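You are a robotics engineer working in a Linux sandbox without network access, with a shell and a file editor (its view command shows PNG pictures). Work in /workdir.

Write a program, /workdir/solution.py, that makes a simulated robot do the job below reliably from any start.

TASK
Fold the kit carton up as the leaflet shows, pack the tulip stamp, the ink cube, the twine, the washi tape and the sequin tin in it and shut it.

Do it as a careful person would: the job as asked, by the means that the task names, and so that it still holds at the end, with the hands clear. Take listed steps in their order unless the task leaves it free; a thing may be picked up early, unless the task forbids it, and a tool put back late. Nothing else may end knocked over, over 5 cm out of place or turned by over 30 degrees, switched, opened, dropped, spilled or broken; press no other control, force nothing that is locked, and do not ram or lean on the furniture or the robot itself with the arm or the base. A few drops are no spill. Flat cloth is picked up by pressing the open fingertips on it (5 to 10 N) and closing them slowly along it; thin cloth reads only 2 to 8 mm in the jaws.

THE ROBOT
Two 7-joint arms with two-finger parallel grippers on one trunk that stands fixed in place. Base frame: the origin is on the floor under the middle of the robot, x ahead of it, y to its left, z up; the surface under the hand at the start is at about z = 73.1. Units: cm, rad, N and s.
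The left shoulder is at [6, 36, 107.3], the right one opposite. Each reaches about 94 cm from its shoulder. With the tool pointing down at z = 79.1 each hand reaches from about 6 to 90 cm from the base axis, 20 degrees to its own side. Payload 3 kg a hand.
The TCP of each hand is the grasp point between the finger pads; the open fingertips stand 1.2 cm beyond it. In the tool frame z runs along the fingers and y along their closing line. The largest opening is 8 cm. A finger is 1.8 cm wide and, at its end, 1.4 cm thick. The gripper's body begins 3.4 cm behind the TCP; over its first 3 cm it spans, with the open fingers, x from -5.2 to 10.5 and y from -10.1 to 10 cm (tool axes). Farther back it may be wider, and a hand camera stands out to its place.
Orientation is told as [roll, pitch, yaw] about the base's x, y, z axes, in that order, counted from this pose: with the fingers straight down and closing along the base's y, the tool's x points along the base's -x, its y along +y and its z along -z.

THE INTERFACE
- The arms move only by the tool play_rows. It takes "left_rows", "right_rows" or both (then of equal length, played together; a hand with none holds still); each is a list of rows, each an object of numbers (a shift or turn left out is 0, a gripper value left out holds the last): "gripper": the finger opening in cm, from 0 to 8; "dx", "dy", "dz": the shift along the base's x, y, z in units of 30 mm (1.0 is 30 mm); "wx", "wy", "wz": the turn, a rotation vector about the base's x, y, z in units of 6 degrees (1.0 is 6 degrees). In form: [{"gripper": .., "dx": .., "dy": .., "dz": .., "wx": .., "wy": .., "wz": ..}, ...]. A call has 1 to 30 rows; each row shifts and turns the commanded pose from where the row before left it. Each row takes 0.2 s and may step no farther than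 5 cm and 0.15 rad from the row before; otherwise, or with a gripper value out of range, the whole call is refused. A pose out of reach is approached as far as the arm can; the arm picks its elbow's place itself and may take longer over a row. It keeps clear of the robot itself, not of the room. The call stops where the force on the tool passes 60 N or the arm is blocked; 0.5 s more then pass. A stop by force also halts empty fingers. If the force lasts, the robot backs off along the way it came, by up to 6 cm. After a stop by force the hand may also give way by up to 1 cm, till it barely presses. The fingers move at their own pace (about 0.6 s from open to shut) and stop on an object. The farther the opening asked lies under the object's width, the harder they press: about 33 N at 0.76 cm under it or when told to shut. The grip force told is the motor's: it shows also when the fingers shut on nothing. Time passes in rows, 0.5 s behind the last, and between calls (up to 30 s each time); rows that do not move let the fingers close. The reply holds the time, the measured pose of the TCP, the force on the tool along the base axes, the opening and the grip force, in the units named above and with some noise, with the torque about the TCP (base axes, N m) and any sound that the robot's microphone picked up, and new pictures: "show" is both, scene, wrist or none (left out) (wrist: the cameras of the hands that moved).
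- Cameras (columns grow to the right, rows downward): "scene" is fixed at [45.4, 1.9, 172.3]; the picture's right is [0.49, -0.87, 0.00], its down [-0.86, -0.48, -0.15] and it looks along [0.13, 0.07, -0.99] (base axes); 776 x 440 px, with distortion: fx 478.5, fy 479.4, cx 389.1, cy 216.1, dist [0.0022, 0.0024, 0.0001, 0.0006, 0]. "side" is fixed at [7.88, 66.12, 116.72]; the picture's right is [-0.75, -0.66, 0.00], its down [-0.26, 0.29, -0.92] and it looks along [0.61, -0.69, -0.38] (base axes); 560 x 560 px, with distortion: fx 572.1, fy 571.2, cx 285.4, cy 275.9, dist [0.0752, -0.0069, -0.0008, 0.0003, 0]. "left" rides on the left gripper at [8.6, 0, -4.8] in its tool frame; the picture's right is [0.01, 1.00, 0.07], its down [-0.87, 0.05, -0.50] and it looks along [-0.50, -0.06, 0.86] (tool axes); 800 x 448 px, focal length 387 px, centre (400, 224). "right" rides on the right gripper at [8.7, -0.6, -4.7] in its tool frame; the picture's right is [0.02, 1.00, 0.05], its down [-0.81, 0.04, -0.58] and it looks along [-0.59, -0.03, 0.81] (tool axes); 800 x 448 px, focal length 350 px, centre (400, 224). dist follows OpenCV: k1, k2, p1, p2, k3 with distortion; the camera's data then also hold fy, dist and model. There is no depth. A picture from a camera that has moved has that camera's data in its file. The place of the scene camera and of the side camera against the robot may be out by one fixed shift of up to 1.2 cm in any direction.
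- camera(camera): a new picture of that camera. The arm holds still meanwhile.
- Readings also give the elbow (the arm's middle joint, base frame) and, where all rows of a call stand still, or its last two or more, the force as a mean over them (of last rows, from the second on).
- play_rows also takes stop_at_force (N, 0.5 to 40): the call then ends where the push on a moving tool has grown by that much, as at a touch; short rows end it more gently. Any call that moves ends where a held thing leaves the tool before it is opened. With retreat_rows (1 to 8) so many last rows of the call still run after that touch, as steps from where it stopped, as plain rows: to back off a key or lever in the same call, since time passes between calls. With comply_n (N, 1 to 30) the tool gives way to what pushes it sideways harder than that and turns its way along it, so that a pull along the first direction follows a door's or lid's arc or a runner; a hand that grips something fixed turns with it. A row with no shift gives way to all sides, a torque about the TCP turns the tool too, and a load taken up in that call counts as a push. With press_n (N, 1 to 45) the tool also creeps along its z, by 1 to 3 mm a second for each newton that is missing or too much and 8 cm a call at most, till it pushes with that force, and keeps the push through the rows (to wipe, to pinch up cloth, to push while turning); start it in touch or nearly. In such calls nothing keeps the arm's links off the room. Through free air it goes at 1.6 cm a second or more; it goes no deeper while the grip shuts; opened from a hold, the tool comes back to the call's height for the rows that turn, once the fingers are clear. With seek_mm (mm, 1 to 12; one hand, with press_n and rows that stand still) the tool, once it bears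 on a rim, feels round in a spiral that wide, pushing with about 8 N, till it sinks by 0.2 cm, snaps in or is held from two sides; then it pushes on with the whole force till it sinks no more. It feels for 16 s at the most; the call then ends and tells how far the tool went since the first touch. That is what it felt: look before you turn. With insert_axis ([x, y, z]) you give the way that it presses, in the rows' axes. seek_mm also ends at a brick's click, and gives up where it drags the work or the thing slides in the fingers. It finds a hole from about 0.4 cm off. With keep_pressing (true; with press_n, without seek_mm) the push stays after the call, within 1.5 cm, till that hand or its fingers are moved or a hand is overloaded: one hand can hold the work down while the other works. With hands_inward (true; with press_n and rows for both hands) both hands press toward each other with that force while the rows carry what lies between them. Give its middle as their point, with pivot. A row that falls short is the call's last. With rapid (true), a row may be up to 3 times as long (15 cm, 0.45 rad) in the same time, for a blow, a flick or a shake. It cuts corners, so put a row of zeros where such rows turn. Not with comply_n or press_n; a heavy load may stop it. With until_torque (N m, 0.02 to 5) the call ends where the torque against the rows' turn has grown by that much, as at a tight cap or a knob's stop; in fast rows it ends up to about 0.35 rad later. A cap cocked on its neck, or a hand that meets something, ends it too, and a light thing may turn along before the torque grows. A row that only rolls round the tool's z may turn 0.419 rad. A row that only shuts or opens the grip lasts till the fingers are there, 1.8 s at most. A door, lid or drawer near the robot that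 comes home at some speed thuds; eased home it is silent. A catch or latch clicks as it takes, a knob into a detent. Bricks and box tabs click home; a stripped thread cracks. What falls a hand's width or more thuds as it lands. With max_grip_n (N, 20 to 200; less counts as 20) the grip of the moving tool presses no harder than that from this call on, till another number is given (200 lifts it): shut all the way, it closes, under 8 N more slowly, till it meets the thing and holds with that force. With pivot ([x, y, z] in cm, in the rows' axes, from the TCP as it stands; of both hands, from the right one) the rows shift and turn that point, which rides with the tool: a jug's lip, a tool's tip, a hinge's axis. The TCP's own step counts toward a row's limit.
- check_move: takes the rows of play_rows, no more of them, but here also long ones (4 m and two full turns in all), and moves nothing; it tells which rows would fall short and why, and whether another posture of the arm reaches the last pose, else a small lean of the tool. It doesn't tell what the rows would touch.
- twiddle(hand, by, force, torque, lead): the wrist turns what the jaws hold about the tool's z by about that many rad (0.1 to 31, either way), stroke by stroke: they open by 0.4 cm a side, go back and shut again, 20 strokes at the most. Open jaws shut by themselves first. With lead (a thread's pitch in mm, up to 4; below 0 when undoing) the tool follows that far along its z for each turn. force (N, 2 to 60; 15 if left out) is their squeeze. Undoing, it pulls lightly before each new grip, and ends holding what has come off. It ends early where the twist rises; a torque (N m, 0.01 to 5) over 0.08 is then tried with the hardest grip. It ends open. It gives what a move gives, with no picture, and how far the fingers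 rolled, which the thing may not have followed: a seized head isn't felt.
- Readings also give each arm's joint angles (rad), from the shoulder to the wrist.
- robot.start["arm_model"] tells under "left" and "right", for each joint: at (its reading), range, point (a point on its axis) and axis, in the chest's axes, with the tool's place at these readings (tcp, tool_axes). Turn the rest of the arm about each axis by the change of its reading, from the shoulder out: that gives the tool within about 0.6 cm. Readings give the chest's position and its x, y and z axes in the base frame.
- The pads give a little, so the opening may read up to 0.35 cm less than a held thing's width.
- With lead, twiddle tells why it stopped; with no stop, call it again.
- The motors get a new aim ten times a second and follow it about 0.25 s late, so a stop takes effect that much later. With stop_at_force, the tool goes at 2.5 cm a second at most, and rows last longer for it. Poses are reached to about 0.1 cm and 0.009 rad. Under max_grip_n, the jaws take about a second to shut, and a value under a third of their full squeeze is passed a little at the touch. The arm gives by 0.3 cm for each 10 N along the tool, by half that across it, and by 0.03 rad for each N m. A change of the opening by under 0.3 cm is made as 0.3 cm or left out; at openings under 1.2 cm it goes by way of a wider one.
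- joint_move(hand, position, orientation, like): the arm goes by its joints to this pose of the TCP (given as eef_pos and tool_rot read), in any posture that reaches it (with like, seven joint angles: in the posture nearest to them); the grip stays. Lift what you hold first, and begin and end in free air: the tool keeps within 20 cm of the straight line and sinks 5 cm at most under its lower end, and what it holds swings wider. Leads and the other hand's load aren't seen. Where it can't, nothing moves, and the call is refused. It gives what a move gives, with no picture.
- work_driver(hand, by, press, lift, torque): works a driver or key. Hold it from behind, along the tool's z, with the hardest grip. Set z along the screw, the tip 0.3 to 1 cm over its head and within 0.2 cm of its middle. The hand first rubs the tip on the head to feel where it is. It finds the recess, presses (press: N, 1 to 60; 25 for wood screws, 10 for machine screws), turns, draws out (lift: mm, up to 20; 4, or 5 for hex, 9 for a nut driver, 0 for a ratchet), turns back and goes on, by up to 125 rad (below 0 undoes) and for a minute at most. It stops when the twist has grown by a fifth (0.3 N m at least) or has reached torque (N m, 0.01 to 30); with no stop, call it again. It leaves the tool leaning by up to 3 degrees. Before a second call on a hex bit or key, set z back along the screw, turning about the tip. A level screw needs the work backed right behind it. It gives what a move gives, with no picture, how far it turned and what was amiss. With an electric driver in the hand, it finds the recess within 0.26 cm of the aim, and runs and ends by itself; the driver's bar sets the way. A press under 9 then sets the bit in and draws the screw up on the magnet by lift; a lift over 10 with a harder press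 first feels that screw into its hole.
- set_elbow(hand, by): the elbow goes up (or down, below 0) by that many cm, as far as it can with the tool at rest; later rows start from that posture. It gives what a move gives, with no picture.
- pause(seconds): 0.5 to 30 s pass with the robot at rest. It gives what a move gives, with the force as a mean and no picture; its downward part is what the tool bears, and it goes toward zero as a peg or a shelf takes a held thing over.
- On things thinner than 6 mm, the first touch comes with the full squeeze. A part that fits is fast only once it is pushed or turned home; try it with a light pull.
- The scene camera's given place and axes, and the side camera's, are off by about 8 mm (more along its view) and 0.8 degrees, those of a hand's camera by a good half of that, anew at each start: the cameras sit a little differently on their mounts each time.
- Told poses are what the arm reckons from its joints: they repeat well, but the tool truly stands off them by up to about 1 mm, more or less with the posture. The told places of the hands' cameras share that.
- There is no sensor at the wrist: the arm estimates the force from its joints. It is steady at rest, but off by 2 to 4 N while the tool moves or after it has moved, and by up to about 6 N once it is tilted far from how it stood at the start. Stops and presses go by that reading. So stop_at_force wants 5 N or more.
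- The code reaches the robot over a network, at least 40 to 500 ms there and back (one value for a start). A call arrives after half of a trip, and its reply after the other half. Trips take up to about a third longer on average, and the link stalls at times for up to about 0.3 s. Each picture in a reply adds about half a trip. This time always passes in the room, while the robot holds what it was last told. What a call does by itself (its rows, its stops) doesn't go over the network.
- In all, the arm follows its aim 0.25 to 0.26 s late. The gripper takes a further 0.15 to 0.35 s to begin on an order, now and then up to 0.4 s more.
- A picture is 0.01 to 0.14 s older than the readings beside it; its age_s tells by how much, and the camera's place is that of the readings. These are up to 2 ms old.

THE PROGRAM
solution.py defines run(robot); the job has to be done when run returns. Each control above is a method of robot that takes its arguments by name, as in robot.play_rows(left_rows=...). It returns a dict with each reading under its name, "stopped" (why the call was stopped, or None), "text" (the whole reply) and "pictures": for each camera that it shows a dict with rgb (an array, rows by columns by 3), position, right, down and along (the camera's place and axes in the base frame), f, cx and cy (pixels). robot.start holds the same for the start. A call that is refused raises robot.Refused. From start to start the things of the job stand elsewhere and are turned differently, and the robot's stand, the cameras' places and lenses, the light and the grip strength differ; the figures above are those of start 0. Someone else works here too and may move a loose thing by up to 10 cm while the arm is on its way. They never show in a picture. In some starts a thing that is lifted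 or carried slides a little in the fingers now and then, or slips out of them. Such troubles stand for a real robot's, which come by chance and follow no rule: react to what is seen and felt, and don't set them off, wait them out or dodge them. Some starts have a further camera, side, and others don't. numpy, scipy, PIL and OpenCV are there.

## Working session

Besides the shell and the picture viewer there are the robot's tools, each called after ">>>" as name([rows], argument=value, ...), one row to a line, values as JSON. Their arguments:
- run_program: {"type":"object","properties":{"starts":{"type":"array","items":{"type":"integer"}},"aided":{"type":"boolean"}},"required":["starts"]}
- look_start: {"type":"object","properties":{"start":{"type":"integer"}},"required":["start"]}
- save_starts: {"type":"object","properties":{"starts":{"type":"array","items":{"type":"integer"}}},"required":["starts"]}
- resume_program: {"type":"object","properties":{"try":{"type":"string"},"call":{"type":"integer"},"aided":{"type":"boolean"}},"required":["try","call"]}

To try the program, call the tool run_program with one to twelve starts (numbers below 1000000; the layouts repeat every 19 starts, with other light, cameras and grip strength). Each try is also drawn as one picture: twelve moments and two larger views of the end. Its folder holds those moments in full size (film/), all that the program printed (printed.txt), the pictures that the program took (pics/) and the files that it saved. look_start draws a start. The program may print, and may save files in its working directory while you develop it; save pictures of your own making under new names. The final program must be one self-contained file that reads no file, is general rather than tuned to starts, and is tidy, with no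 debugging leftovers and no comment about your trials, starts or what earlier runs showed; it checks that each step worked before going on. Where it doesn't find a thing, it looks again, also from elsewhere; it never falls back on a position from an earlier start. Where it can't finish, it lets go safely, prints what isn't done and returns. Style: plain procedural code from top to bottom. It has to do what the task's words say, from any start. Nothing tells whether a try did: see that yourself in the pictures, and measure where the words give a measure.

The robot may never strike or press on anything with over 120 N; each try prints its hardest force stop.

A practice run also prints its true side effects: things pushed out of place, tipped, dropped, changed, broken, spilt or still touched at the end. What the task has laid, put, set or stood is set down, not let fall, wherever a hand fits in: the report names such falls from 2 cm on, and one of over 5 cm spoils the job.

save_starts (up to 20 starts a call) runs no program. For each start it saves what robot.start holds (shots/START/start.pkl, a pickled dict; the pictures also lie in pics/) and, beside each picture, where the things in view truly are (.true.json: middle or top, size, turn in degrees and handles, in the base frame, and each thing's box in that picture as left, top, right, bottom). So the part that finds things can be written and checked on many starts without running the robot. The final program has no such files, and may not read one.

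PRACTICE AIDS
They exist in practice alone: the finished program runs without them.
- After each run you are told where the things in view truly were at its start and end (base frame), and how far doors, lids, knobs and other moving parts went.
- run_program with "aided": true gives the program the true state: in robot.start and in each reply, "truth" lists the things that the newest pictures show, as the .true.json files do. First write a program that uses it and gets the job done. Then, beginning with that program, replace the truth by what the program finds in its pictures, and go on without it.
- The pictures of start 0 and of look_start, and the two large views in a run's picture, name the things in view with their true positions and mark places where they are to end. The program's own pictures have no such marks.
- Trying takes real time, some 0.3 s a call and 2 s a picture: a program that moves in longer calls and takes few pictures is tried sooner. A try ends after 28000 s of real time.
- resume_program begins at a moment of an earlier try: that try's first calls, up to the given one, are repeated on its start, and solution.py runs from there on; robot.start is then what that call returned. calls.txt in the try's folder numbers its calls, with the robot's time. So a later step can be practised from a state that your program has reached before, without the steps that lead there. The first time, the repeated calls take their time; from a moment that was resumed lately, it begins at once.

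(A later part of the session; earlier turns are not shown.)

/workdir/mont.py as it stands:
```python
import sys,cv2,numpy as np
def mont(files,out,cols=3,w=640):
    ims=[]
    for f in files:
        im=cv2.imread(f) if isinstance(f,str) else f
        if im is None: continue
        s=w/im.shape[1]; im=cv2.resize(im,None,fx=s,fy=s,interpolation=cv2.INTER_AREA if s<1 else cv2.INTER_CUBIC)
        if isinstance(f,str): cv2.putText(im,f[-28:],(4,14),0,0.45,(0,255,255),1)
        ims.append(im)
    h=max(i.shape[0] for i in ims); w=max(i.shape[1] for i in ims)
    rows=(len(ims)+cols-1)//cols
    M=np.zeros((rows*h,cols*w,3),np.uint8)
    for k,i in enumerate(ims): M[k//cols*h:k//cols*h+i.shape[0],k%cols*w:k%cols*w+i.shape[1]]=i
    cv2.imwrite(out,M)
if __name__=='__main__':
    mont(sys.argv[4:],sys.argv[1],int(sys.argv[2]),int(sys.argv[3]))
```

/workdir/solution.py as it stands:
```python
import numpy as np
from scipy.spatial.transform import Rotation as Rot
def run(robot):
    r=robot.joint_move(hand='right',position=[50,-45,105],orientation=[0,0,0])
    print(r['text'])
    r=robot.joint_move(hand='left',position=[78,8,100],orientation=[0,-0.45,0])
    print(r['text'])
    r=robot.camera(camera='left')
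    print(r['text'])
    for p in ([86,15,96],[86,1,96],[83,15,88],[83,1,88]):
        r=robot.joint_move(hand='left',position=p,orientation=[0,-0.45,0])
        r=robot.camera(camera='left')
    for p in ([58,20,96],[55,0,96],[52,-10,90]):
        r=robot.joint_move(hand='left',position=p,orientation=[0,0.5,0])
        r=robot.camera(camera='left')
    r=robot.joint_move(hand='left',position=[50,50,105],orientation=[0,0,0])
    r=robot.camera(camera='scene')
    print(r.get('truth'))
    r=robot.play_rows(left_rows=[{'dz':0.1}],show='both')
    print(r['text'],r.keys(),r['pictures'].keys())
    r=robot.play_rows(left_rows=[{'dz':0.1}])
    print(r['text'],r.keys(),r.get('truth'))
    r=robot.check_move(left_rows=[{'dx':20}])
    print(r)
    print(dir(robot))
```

View /workdir/v/a.jpg

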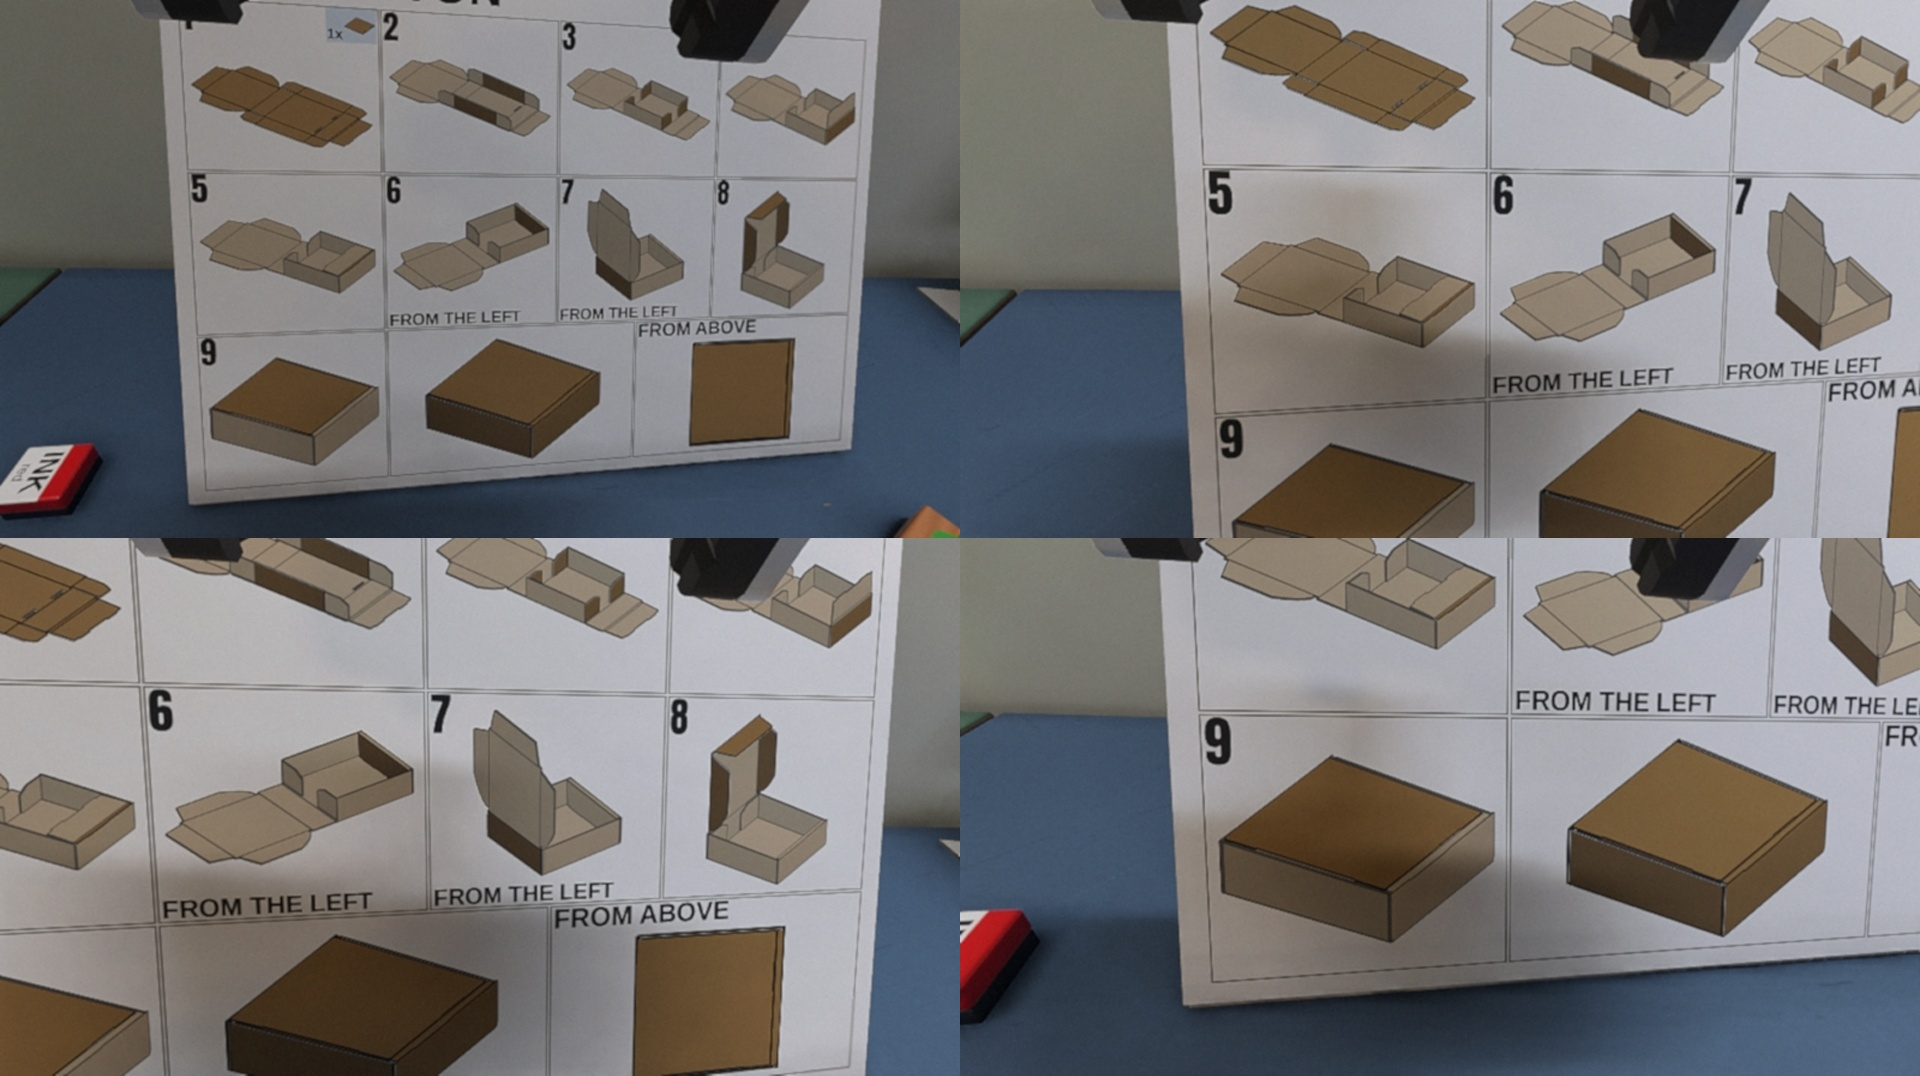

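View /workdir/v/b.jpg

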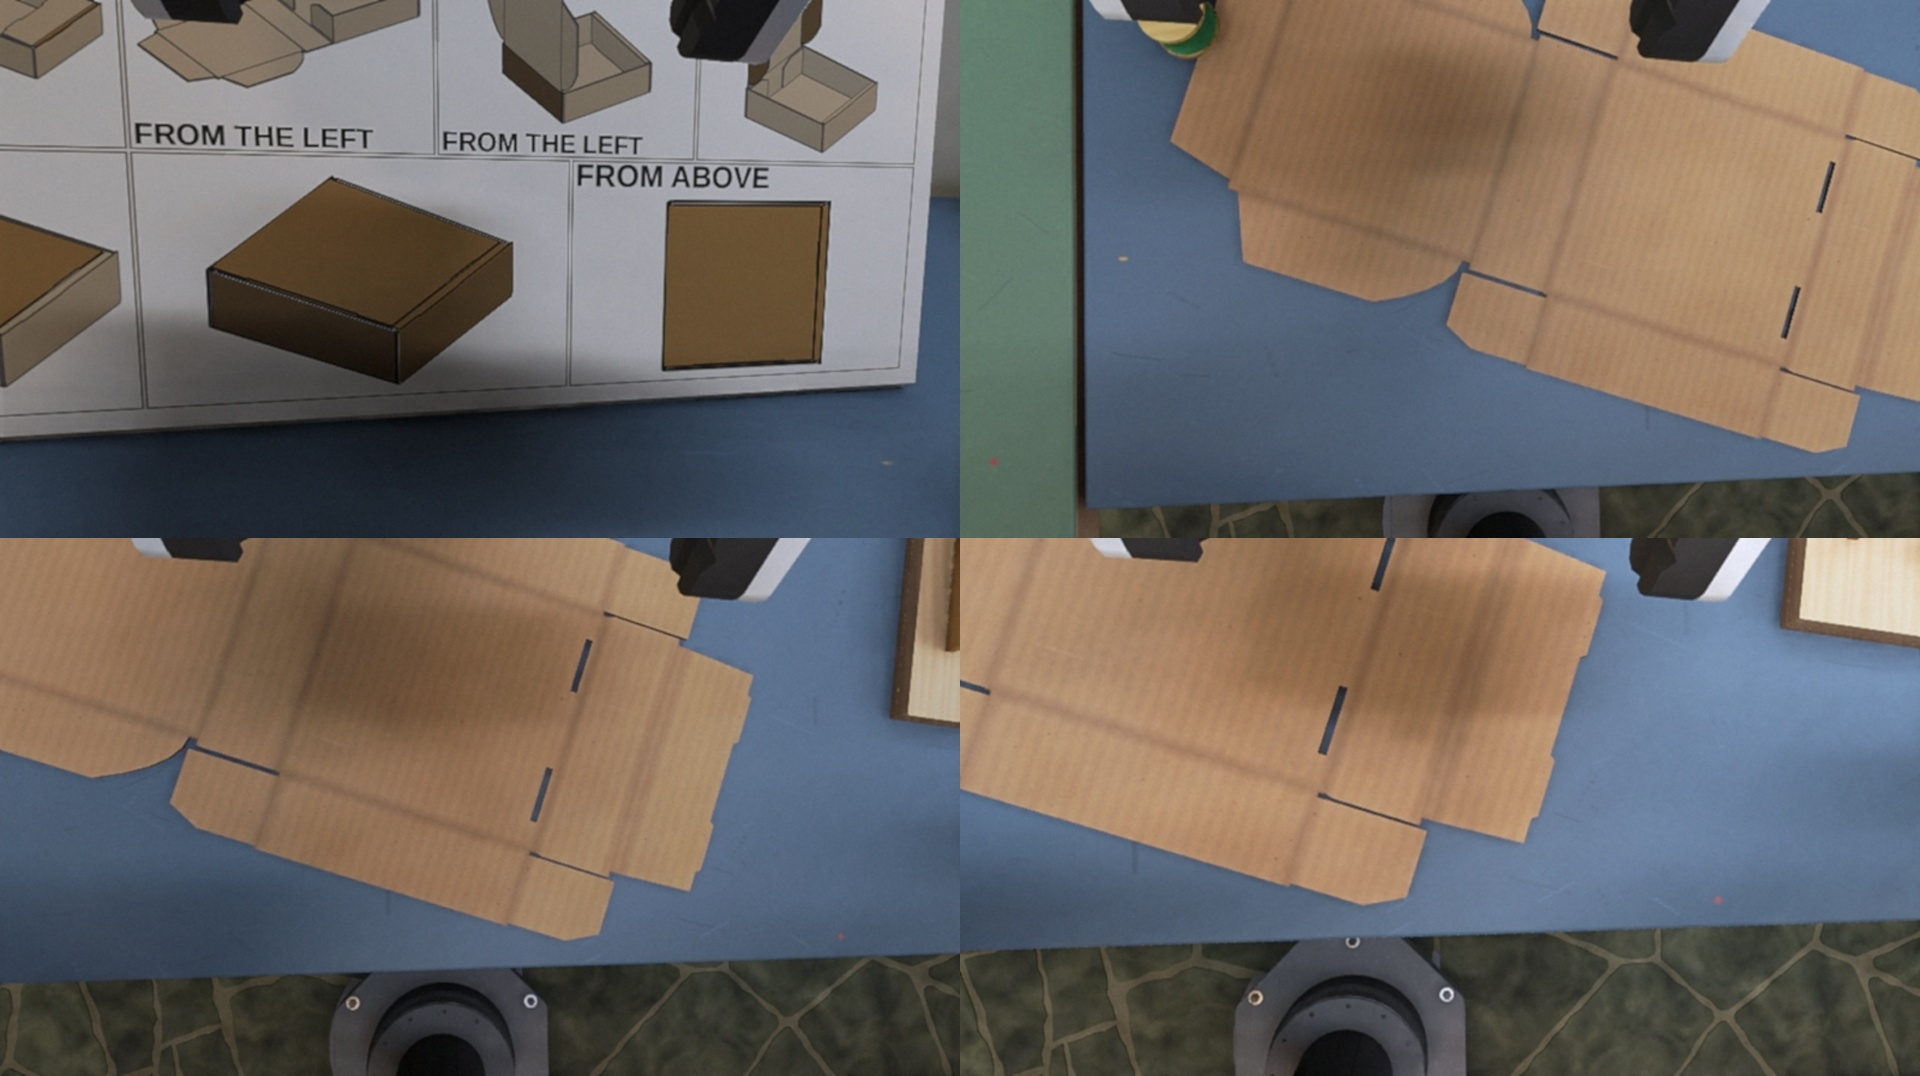

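```bash
cd /workdir; pip list 2>/dev/null | head -30; which gcc g++ cc; python3 - <<'E'
import cv2,json,numpy as np
P='runs/002_start0/pics/'
a=np.radians(-14.6);C=np.array([57.8,1.0,73.4]);S=30
ys=np.arange(36,-21,-1/S);xs=np.arange(15,-15,-1/S)
Y,X=np.meshgrid(ys,xs)
W=np.stack([C[0]+X*np.cos(a)-Y*np.sin(a),C[1]+X*np.sin(a)+Y*np.cos(a),X*0+C[2]],-1)
out=[]
for i in (16,18):
    j=json.load(open(P+f'{i:03d}_left.json'));im=cv2.imread(P+f'{i:03d}_left.png')
    d=W-j['position'];z=d@j['along'];u=j['f']*(d@j['right'])/z+j['cx']-.5;v=j['f']*(d@j['down'])/z+j['cy']-.5
    out.append(cv2.remap(im,u.astype('f4'),v.astype('f4'),cv2.INTER_CUBIC))
o=np.where((Y>3)[...,None],out[0],out[1])
for y in range(-20,36,2):
    for x in range(-14,15,2):
        cv2.circle(o,(int((36-y)*S),int((15-x)*S)),1,(0,0,0),-1)
    cv2.putText(o,str(y),(int((36-y)*S)-8,12),0,0.4,(255,255,255))
for x in range(-14,15,2): cv2.putText(o,str(x),(0,int((15-x)*S)+4),0,0.4,(255,255,255))
cv2.imwrite('v/a.jpg',o)
E
```

```text
which: no gcc in (/usr/local/sbin:/usr/local/bin:/usr/sbin:/usr/bin:/sbin:/bin)
which: no g++ in (/usr/local/sbin:/usr/local/bin:/usr/sbin:/usr/bin:/sbin:/bin)
which: no cc in (/usr/local/sbin:/usr/local/bin:/usr/sbin:/usr/bin:/sbin:/bin)
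```

View /workdir/v/a.jpg

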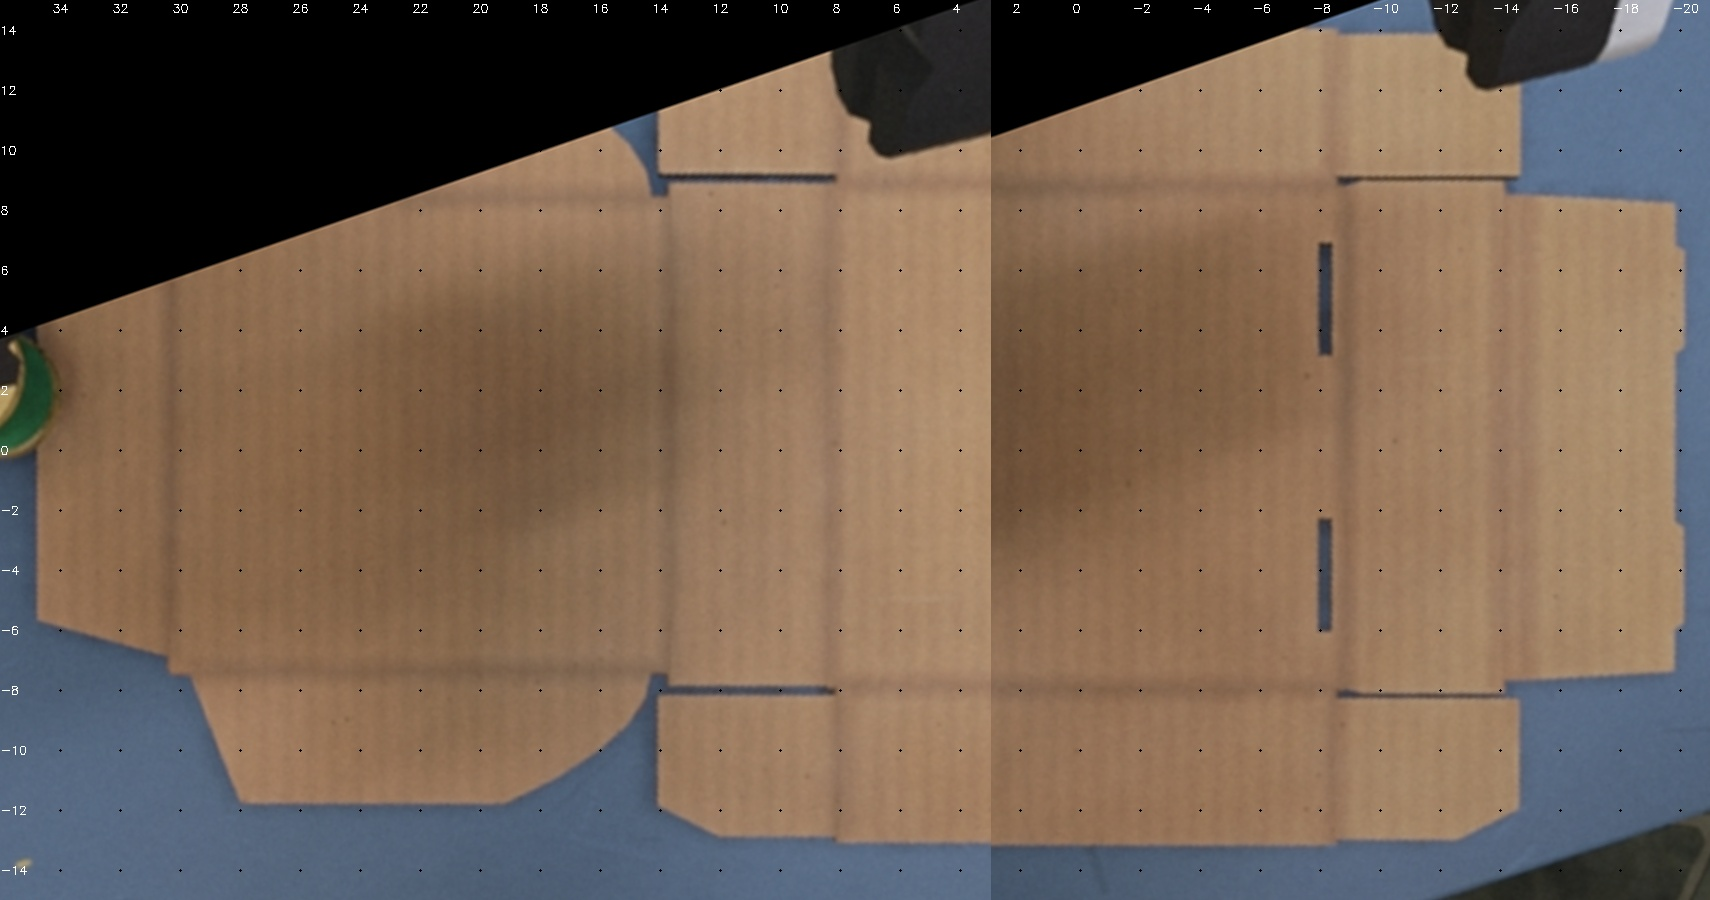

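```bash
cd /workdir; mkdir -p dev; cat > dev/lib0.py <<'E'
import numpy as np, cv2, json
from scipy.spatial.transform import Rotation as Rot
R0=np.diag([-1.,1,-1])
rad=np.radians
class S: pass
def log(*a):
    with open('log.txt','a') as f: print(*a,file=f)
def Rx(d): return Rot.from_euler('x',d,degrees=True).as_matrix()
def Ry(d): return Rot.from_euler('y',d,degrees=True).as_matrix()
def Rz(d): return Rot.from_euler('z',d,degrees=True).as_matrix()
def V(*a): return np.array(a,float)
def meas(h,r=None):
    r=r or S.r
    return np.array(r[h+'_eef_pos']),Rot.from_euler('xyz',r[h+'_tool_rot']).as_matrix()@R0
def init(robot):
    S.robot=robot;S.r=robot.start
    S.cmd={h:meas(h) for h in('left','right')}
    S.truth={}
    take(robot.start)
def take(r):
    if 'left_eef_pos' in r: S.r=r
    S.now={}
    for t in r.get('truth') or []:
        S.truth[t['name']]=t; S.now[t['name']]=t
def frame():
    c=S.truth['kit carton']; yaw=c['yaw']
    S.o=V(c['centre'][0],c['centre'][1],getattr(S,'zt',c['foot_top_z'][0]))
    P={'inner wall':(0,-14.44),'lid flap':(0,30.06)}
    if all('kit carton '+k in S.now and abs(S.now['kit carton '+k]['pivot'][2]-c['centre'][2])<1 for k in P):
        d=V(*S.now['kit carton lid flap']['pivot'])-V(*S.now['kit carton inner wall']['pivot']); yaw=np.degrees(np.arctan2(-d[0],d[1]))
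    S.F=Rz(yaw); S.yaw=yaw
def W(p,R): return S.o+S.F@np.asarray(p,float),S.F@R
def loc(h):
    p,R=meas(h); return S.F.T@(p-S.o)
AB={'left side':'Ls','right side':'Rs','left front ear':'Lfe','right front ear':'Rfe','left back ear':'Lbe','right back ear':'Rbe','front wall':'fw','wall top':'wt','inner wall':'iw','back wall':'bw','lid':'lid','left lid wing':'Lw','right lid wing':'Rw','lid flap':'fl'}
def state(tag=''):
    r=S.r;s=f"{tag} t{r['time']:.0f} n{S.robot._n}"
    for h in('left','right'):
        s+=f" {h[0].upper()}{np.round(loc(h),2).tolist()} F{np.round(S.F.T@r[h+'_contact_force']).astype(int).tolist()} g{r[h+'_finger_gap']}"
    c=S.now.get('kit carton')
    if c: s+=f" C{np.round(S.F.T@(V(*c['centre'])-S.o),1).tolist()} y{c['yaw']-S.yaw:.0f} t{c['tilt']}"
    s+=' '+' '.join(f"{v}={S.now['kit carton '+k]['now']:.0f}" for k,v in AB.items() if 'kit carton '+k in S.now)
    if r['stopped']: s+=' STOP:'+str(r['stopped'])[:80]
    for l in r['text'].split('\n'):
        if not l.startswith(('time','left_','right_','chest','left joints','right joints')): s+=' |'+l[:150]
    log(s.replace(', ',','))
def rows_of(h,poses,n_list):
    p,R=S.cmd[h];rows=[]
    for (q,Q,g),n in zip(poses,n_list):
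        d=(q-p)/3/n;w=Rot.from_matrix(Q@R.T).as_rotvec(degrees=True)/6/n
        for i in range(n):
            row=dict(zip(('dx','dy','dz','wx','wy','wz'),map(float,[*d,*w])))
            if g is not None: row['gripper']=float(g)
            rows.append(row)
        p,R=q,Q
    S.cmd[h]=(p,R)
    return rows
def go(tag='',left=None,right=None,step=3.,turn=7.,world=False,hold=0,**kw):
    hs={h:[((np.asarray(w[0],float),w[1]) if world else W(w[0],w[1]))+(w[2] if len(w)>2 else None,) for w in ws] for h,ws in(('left',left),('right',right)) if ws}
    m=max(len(v) for v in hs.values())
    ns=[1]*m
    for h,v in hs.items():
        v+=[v[-1]]*(m-len(v))
        p,R=S.cmd[h]
        for i,(q,Q,g) in enumerate(v):
            ns[i]=max(ns[i],int(np.ceil(max(np.linalg.norm(q-p)/step,np.degrees(Rot.from_matrix(Q@R.T).magnitude())/turn)-1e-6)));p,R=q,Q
    rows={h+'_rows':rows_of(h,v,ns)+[{'dx':0.}]*hold for h,v in hs.items()}
    n=sum(ns)+hold
    for i in range(0,n,30):
        k=dict(kw)
        if i+30<n: k.pop('show',None)
        take(S.robot.play_rows(**{a:b[i:i+30] for a,b in rows.items()},**k))
        if S.r['stopped']:
            for h in hs: S.cmd[h]=meas(h)
            break
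    if tag: state(tag)
    return S.r
def jm(h,p,R,world=False,like=None):
    p,R=(np.asarray(p,float),R) if world else W(p,R)
    k={'like':list(like)} if like is not None else {}
    take(S.robot.joint_move(hand=h,position=[float(x) for x in p],orientation=[float(x) for x in Rot.from_matrix(R@R0).as_euler('xyz')],**k))
    S.cmd[h]=(p,R)
def cam(c):
    r=S.robot.camera(camera=c); take(r); return r['pictures'][c]
E
cat > dev/e1.py <<'E'
def run(robot):
    init(robot);frame();state('start')
    jm('left',[56,8,96],Rz(-90)@Ry(-60)@R0,world=True)
    p=cam('left');c=p['position']+p['along']*17-p['down']*2
    log(c,p['position'],p['along'])
    for dist,yw in((22,0),(22,90)):
        c=p['position']+p['along']*dist+V(0,0,-2)
        jm('right',c,Rz(yw)@R0,world=True);cam('left')
    go('close',right=[(c,Rz(90)@R0,0)],world=True,hold=3);cam('left')
    go('near',right=[(c+V(0,10,2),Rz(90)@R0,2)],world=True,hold=3);cam('left')
    go('near',right=[(c+V(0,0,2),Rz(90)@R0,2),(c+V(0,0,2),R0,8),(c+V(0,5,2),R0,8)],world=True,hold=3);cam('left')
    go('far',right=[(c+V(0,-10,2),R0,0)],world=True)
    jm('left',[55,35,100],R0,world=True)
    go('a',right=[((0,0,3),R0,0)])
    for z in (2,1.7,1.6,1.5,1.4,1.3,1.2,1.1,1.1,1.1,1.2,1.4,2):
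        go(f'z{z}',right=[((0,0,z),R0)],hold=2)
    go('touch',right=[((0,0,0.5),R0)],step=.1,stop_at_force=6)
    go('hold',right=[((0,0,loc('right')[2]),R0)],hold=2)
    go('up',right=[((0,0,3),R0)],hold=2)
E
cat > mk.sh <<'E'
#!/bin/bash
cd /workdir; cat "$@" > solution.py; python3 -m py_compile solution.py
E
chmod +x mk.sh; ./mk.sh dev/lib0.py dev/e1.py
```

```text
(no output)
```

>>> run_program(starts=[13], aided=true)

```text
start 13: the program ran to its end; ended at 45 s after 31 calls; force stops 0; side effects: none; picture: runs/003_start13/film.png
truly, at the start (base frame, cm): kit carton middle [57.2, -1.3, 73.4], turned -9.0 degrees; tulip stamp middle [81.4, 0.3, 74.3], turned 153.0 degrees; kit carton inside top [57.3, -1.1, 73.6], turned -9.0 degrees; ink cube middle [78.8, 13.1, 74.2], turned -39.0 degrees; twine middle [71.6, -18.4, 74.3], turned -81.0 degrees; washi tape middle [80.9, -32.5, 74.1], turned 16.0 degrees; sequin tin middle [77.4, -5.0, 74.2], turned -159.0 degrees; kit carton lid middle [60.6, 20.4, 73.4], turned to 0.0 degrees (shut 90.0, open 0.0); kit carton back wall middle [58.9, 9.8, 73.4], turned to -0.0 degrees (shut 90.0, open 0.0); kit carton left lid wing middle [51.0, 22.2, 73.4], turned to 0.0 degrees (shut 90.0, open 0.0); kit carton left back ear middle [48.4, 11.4, 73.4], turned to 0.0 degrees (shut 90.0, open 0.0); kit carton right lid wing middle [70.2, 19.3, 73.4], turned to 0.0 degrees (shut 90.0, open 0.0); kit carton lid flap middle [62.1, 30.5, 73.4], turned to 0.0 degrees (shut 90.0, open 0.0); kit carton right back ear middle [69.5, 8.2, 73.4], turned to 0.0 degrees (shut 90.0, open 0.0); kit carton inner wall middle [54.7, -18.0, 73.4], turned to 0.0 degrees (shut 90.0, open 0.0); kit carton wall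 top middle [55.1, -15.2, 73.4], turned to -0.0 degrees (shut 90.0, open 0.0)
truly, at the end (base frame, cm): kit carton middle [57.3, -1.2, 73.4], turned -9.0 degrees; tulip stamp middle [81.4, 0.3, 74.3], turned 153.0 degrees; kit carton inside top [57.4, -1.0, 73.6], turned -9.0 degrees; ink cube middle [78.8, 13.1, 74.2], turned -39.0 degrees; twine middle [71.6, -18.4, 74.3], turned -81.0 degrees; washi tape middle [80.9, -32.5, 74.1], turned 16.0 degrees; sequin tin middle [77.4, -5.0, 74.2], turned -159.0 degrees; kit carton left side middle [46.7, 0.4, 73.4], turned to 0.0 degrees (shut 90.0, open 0.0); kit carton right side middle [67.9, -2.8, 73.4], turned to 0.0 degrees (shut 90.0, open 0.0); kit carton front wall middle [55.6, -12.3, 73.4], turned to 0.0 degrees (shut 90.0, open 0.0); kit carton back wall middle [59.0, 9.9, 73.4], turned to -0.0 degrees (shut 90.0, open 0.0); kit carton wall top middle [55.2, -15.1, 73.4], turned to -0.0 degrees (shut 90.0, open 0.0); kit carton left front ear middle [45.1, -10.7, 73.4], turned to 0.0 degrees (shut 90.0, open 0.0); kit carton left back ear middle [48.5, 11.5, 73.4], turned to 0.0 degrees (shut 90.0, open 0.0); kit carton right front ear middle [66.2, -13.9, 73.4], turned to 0.0 degrees (shut 90.0, open 0.0); kit carton right back ear middle [69.6, 8.3, 73.4], turned to 0.0 degrees (shut 90.0, open 0.0)
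truly, parts that move: kit carton lid turns from 90 (shut) to 0 (open) degrees: 0 at the start, 0 to 0 on the way, 0 at the end; kit carton back wall turns from 90 (shut) to 0 (open) degrees: -0 at the start, -0 to -0 on the way, -0 at the end; kit carton left lid wing turns from 90 (shut) to 0 (open) degrees: 0 at the start, 0 to 0 on the way, 0 at the end; kit carton left back ear turns from 90 (shut) to 0 (open) degrees: 0 at the start, 0 to 0 on the way, 0 at the end; kit carton right lid wing turns from 90 (shut) to 0 (open) degrees: 0 at the start, 0 to 0 on the way, 0 at the end; kit carton lid flap turns from 90 (shut) to 0 (open) degrees: 0 at the start, 0 to 0 on the way, 0 at the end; kit carton right back ear turns from 90 (shut) to 0 (open) degrees: 0 at the start, 0 to 0 on the way, 0 at the end; kit carton inner wall turns from 90 (shut) to 0 (open) degrees: 0 at the start, 0 to 0 on the way, 0 at the end
```

```bash
cd /workdir; D=runs/003_start13; cut -c1-170 $D/log.txt | sed 's/L\[.*R\[/R[/'; python3 - <<'E'
import cv2,glob
from mont import mont
mont([cv2.imread(f)[::-1,::-1].copy() for f in sorted(glob.glob('runs/003_start13/pics/*left.png'))[2:]],'v/a.jpg',2,800)
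E
```

```text
start t0 n1 R[-4.29,-24.87,32.88] F[0,0,0] g8.0 C[0.0,0.0,0.1] y-0 t0 Lbe=0 Rbe=0 wt=-0 iw=0 bw=-0 lid=0 Lw=0 Rw=0 fl=0
[55.2967 -0.5565 89.3366] [55.55 16.49 90.87] [-0.0153 -0.9995  0.0274]
close t11 n8 R[-1.3,-4.45,16.21] F[-2,0,-1] g0.0 C[0.0,0.0,0.1] y-0 t0 Ls=-0 Rs=-0 Lfe=-0 Rfe=-0 Lbe=0 fw=-0 wt=-0 iw=0 bw=-0
near t13 n10 R[-2.84,5.45,18.14] F[0,-2,-1] g2.01 C[0.0,0.0,0.1] y-0 t0 Ls=-0 Rs=-0 Lfe=-0 Lbe=0 Rbe=0 fw=-0 bw=-0 lid=0 Lw=0
near t18 n12 R[-2.05,0.39,18.08] F[0,-5,-2] g8.0 C[0.0,0.0,0.1] y-0 t0 Ls=-0 Rs=-0 Lfe=-0 Rfe=-0 Lbe=0 Rbe=0 fw=-0 wt=-0 bw=-0
far t20 n14 R[0.12,-14.34,18.15] F[-1,0,0] g0.0 C[0.0,0.0,0.1] y-0 t0 Ls=-0 Rs=-0 Lfe=-0 Rfe=-0 Lbe=0 fw=-0 wt=-0 iw=0 bw=-0
a t26 n16 R[-0.1,-0.01,2.96] F[0,-1,-1] g0.0 C[0.0,0.0,0.1] y-0 t0 Ls=-0 Rs=-0 Lfe=-0 Rfe=-0 Lbe=0 Rbe=0 fw=-0 wt=-0 bw=-0
z2 t27 n17 R[-0.04,-0.03,2.02] F[-1,0,0] g0.0 C[0.0,0.0,0.1] y-0 t0 Ls=-0 Rs=-0 Lfe=-0 Rfe=-0 Lbe=0 Rbe=0 fw=-0 wt=-0 bw=-0
z1.7 t28 n18 R[-0.05,0.0,1.71] F[1,-1,0] g0.0 C[0.0,0.0,0.1] y-0 t0 Ls=-0 Rs=-0 Lfe=-0 Rfe=-0 Lbe=0 Rbe=0 fw=-0 wt=-0 bw=-0
z1.6 t29 n19 R[-0.04,0.0,1.61] F[0,-1,0] g0.0 C[0.0,0.0,0.1] y-0 t0 Ls=-0 Rs=-0 Lfe=-0 Rfe=-0 Lbe=0 Rbe=0 fw=-0 wt=-0 bw=-0
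z1.5 t30 n20 R[-0.04,-0.03,1.52] F[1,0,0] g0.0 C[-0.0,0.1,0.1] y-0 t0 Ls=0 Rs=0 Lfe=0 Rfe=0 Lbe=0 Rbe=0 fw=0 wt=-0 bw=-0
z1.4 t32 n21 R[-0.02,-0.01,1.52] F[1,0,2] g0.0 C[0.1,0.1,0.1] y-0 t0 Ls=0 Rs=0 Lfe=0 Rfe=0 Lbe=0 Rbe=0 fw=0 wt=-0 bw=0
z1.3 t33 n22 R[-0.0,0.01,1.52] F[0,-1,4] g0.0 C[0.1,0.1,0.1] y-0 t0 Ls=0 Rs=0 Lfe=0 Rfe=0 Lbe=0 Rbe=0 fw=0 wt=-0 bw=0
z1.2 t34 n23 R[0.01,0.06,1.51] F[0,-1,7] g0.0 C[0.1,0.1,0.1] y-0 t0 Ls=0 Rs=0 Lfe=0 Rfe=0 Lbe=0 Rbe=0 fw=0 wt=-0 bw=0
z1.1 t35 n24 R[0.01,0.06,1.5] F[0,0,8] g0.0 C[0.1,0.1,0.1] y-0 t0 Ls=0 Rs=0 Lfe=0 Rfe=0 Lbe=0 Rbe=0 fw=0 wt=-0 bw=0
z1.1 t36 n25 R[0.01,0.06,1.5] F[0,0,8] g0.0 C[0.1,0.1,0.1] y-0 t0 Ls=0 Rs=0 Lfe=0 Rfe=0 Lbe=0 Rbe=0 fw=0 wt=-0 bw=0
z1.1 t37 n26 R[0.01,0.06,1.5] F[0,0,9] g0.0 C[0.1,0.1,0.1] y-0 t0 Ls=0 Rs=0 Lfe=0 Rfe=0 Lbe=0 Rbe=0 fw=0 wt=-0 bw=0
z1.2 t38 n27 R[0.01,0.06,1.51] F[1,0,6] g0.0 C[0.1,0.1,0.1] y-0 t0 Ls=0 Rs=0 Lfe=0 Rfe=0 Lbe=0 Rbe=0 fw=0 wt=-0 bw=0
z1.4 t40 n28 R[-0.02,0.04,1.51] F[1,0,5] g0.0 C[0.1,0.1,0.1] y-0 t0 Ls=0 Rs=0 Lfe=0 Rfe=0 Lbe=0 Rbe=0 fw=0 wt=-0 bw=0
z2 t41 n29 R[-0.03,0.03,1.95] F[0,-1,0] g0.0 C[0.1,0.1,0.1] y-0 t0 Ls=0 Rs=0 Lfe=0 Rfe=0 Lbe=0 Rbe=0 fw=0 wt=-0 bw=-0
touch t43 n30 R[-0.02,0.04,1.53] F[-1,0,0] g0.0 C[0.1,0.1,0.1] y-0 t0 Ls=0 Rs=0 Lfe=0 Rfe=0 Lbe=0 Rbe=0 fw=0 wt=-0 bw=-0 STOP:stopped 
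hold t44 n31 R[-0.01,0.04,1.53] F[-1,0,0] g0.0 C[0.1,0.1,0.1] y-0 t0 Ls=0 Rs=0 Lfe=0 Rfe=0 Lbe=0 Rbe=0 fw=0 wt=-0 bw=-0
up t45 n32 R[-0.08,-0.03,2.97] F[0,0,-1] g0.0 C[0.1,0.1,0.1] y-0 t0 Ls=0 Rs=0 Lfe=0 Rfe=0 Lbe=0 Rbe=0 fw=0 wt=-0 bw=-0
```

View /workdir/v/a.jpg

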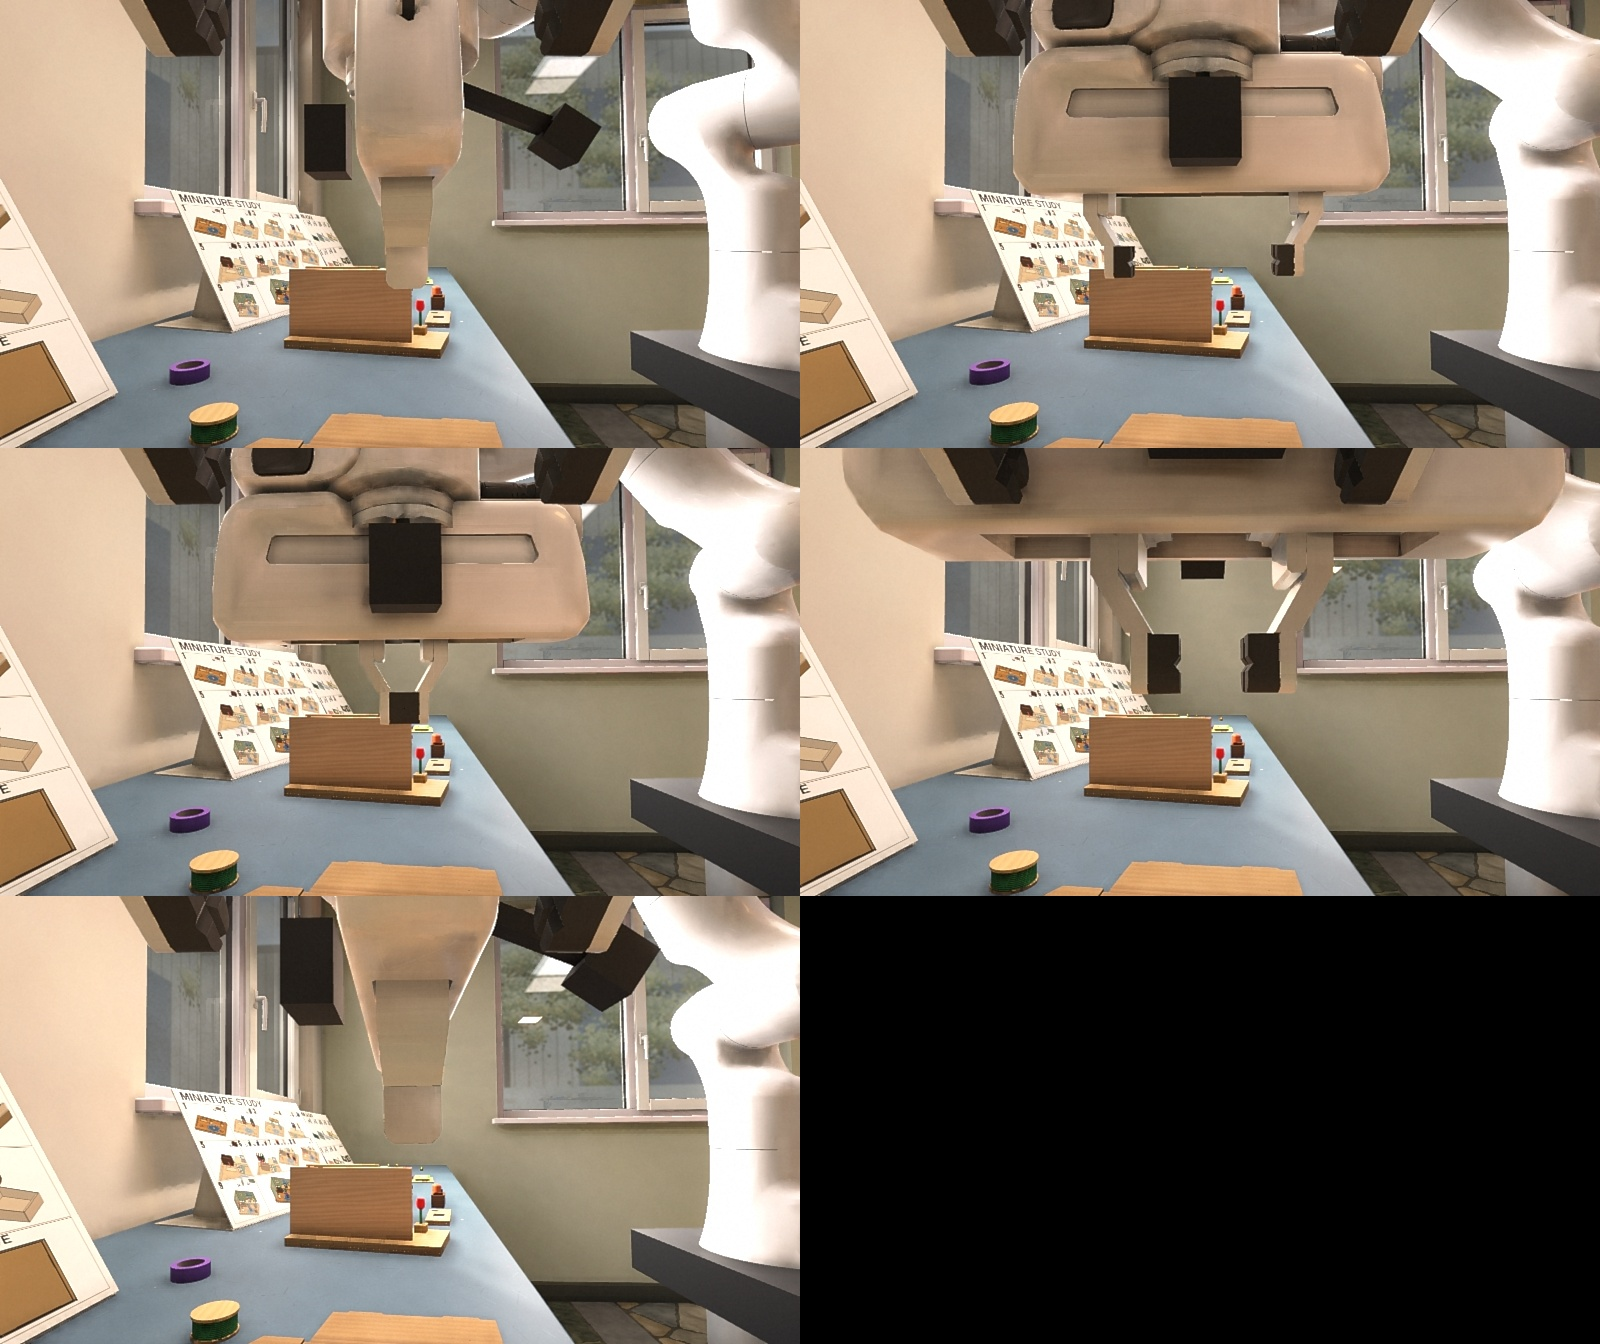

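```bash
cd /workdir; cat > dev/e2.py <<'E'
def run(robot):
    init(robot);frame();state('start')
    RL=R0
    go('a',left=[((5,4,12),RL,0)],right=[((-16,-15,12),R0,0)])
    go('press',left=[((5,4,2),RL),((5,4,1.0),RL)],hold=2)
    # narrow face
    e=-13.27
    go('b',right=[((e-1.6,-5,4),R0),((e-1.6,-5,1.27),R0)],hold=1)
    for d in (-0.2,0,0.1,0.2,0.3):
        go(f'push{d}',right=[((e-0.9+d,-5,1.27),R0)],hold=1)
    for a in (3,6,10,20,30,45):
        go(f'lift{a}',right=[((-8.17-5.1*np.cos(rad(a))-0.9+0.3,-5,1.27+5.1*np.sin(rad(a))*.8),R0)],step=.3)
    cam('side');cam('left')
    go('back',right=[((e-3,-5,4),R0)],step=.5);go('wait',right=[((e-3,-5,4),R0)],hold=20)
E
./mk.sh dev/lib0.py dev/e2.py
```

```text
(no output)
```

>>> run_program(starts=[13], aided=true)

```text
start 13: the program ran to its end; ended at 25 s after 18 calls; force stops 0; side effects: kit box is still touched; picture: runs/004_start13/film.png
truly, at the start (base frame, cm): kit carton middle [57.2, -1.3, 73.4], turned -9.0 degrees; tulip stamp middle [81.4, 0.3, 74.3], turned 153.0 degrees; kit carton inside top [57.3, -1.1, 73.6], turned -9.0 degrees; ink cube middle [78.8, 13.1, 74.2], turned -39.0 degrees; twine middle [71.6, -18.4, 74.3], turned -81.0 degrees; washi tape middle [80.9, -32.5, 74.1], turned 16.0 degrees; sequin tin middle [77.4, -5.0, 74.2], turned -159.0 degrees; kit carton lid middle [60.6, 20.4, 73.4], turned to 0.0 degrees (shut 90.0, open 0.0); kit carton back wall middle [58.9, 9.8, 73.4], turned to -0.0 degrees (shut 90.0, open 0.0); kit carton left lid wing middle [51.0, 22.2, 73.4], turned to 0.0 degrees (shut 90.0, open 0.0); kit carton left back ear middle [48.4, 11.4, 73.4], turned to 0.0 degrees (shut 90.0, open 0.0); kit carton right lid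 wing middle [70.2, 19.3, 73.4], turned to 0.0 degrees (shut 90.0, open 0.0); kit carton lid flap middle [62.1, 30.5, 73.4], turned to 0.0 degrees (shut 90.0, open 0.0); kit carton right back ear middle [69.5, 8.2, 73.4], turned to 0.0 degrees (shut 90.0, open 0.0); kit carton inner wall middle [54.7, -18.0, 73.4], turned to 0.0 degrees (shut 90.0, open 0.0); kit carton wall top middle [55.1, -15.2, 73.4], turned to -0.0 degrees (shut 90.0, open 0.0)
truly, at the end (base frame, cm): kit carton middle [57.4, -1.3, 73.4], turned -9.0 degrees; tulip stamp middle [81.4, 0.3, 74.3], turned 153.0 degrees; kit carton inside top [57.4, -1.1, 73.6], turned -9.0 degrees; ink cube middle [78.8, 13.1, 74.2], turned -39.0 degrees; twine middle [71.6, -18.4, 74.3], turned -81.0 degrees; washi tape middle [80.9, -32.5, 74.1], turned 16.0 degrees; sequin tin middle [77.4, -5.0, 74.2], turned -159.0 degrees; kit carton right side middle [68.0, -2.9, 73.4], turned to 0.0 degrees (shut 90.0, open 0.0); kit carton left side middle [46.8, 0.3, 73.5], turned to 0.2 degrees (shut 90.0, open 0.0); kit carton back wall middle [59.1, 9.8, 73.4], turned to 0.0 degrees (shut 90.0, open 0.0); kit carton right back ear middle [69.7, 8.2, 73.4], turned to 0.0 degrees (shut 90.0, open 0.0); kit carton left front ear middle [45.2, -10.9, 73.5], turned to 0.0 degrees (shut 90.0, open 0.0); kit carton front wall middle [55.8, -12.4, 73.4], turned to 0.0 degrees (shut 90.0, open 0.0); kit carton right front ear middle [66.3, -14.0, 73.4], turned to 0.0 degrees (shut 90.0, open 0.0); kit carton left back ear middle [48.5, 11.3, 73.5], turned to 0.0 degrees (shut 90.0, open 0.0); kit carton wall top middle [55.3, -15.3, 73.4], turned to -0.0 degrees (shut 90.0, open 0.0)
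truly, parts that move: kit carton lid turns from 90 (shut) to 0 (open) degrees: 0 at the start, 0 to 0 on the way, 0 at the end; kit carton back wall turns from 90 (shut) to 0 (open) degrees: -0 at the start, -0 to -0 on the way, 0 at the end; kit carton left lid wing turns from 90 (shut) to 0 (open) degrees: 0 at the start, 0 to 0 on the way, 0 at the end; kit carton left back ear turns from 90 (shut) to 0 (open) degrees: 0 at the start, 0 to 0 on the way, 0 at the end; kit carton right lid wing turns from 90 (shut) to 0 (open) degrees: 0 at the start, 0 to 0 on the way, 0 at the end; kit carton lid flap turns from 90 (shut) to 0 (open) degrees: 0 at the start, 0 to 0 on the way, 0 at the end; kit carton right back ear turns from 90 (shut) to 0 (open) degrees: 0 at the start, 0 to 0 on the way, 0 at the end; kit carton inner wall turns from 90 (shut) to 0 (open) degrees: 0 at the start, 0 to 0 on the way, 0 at the end
```

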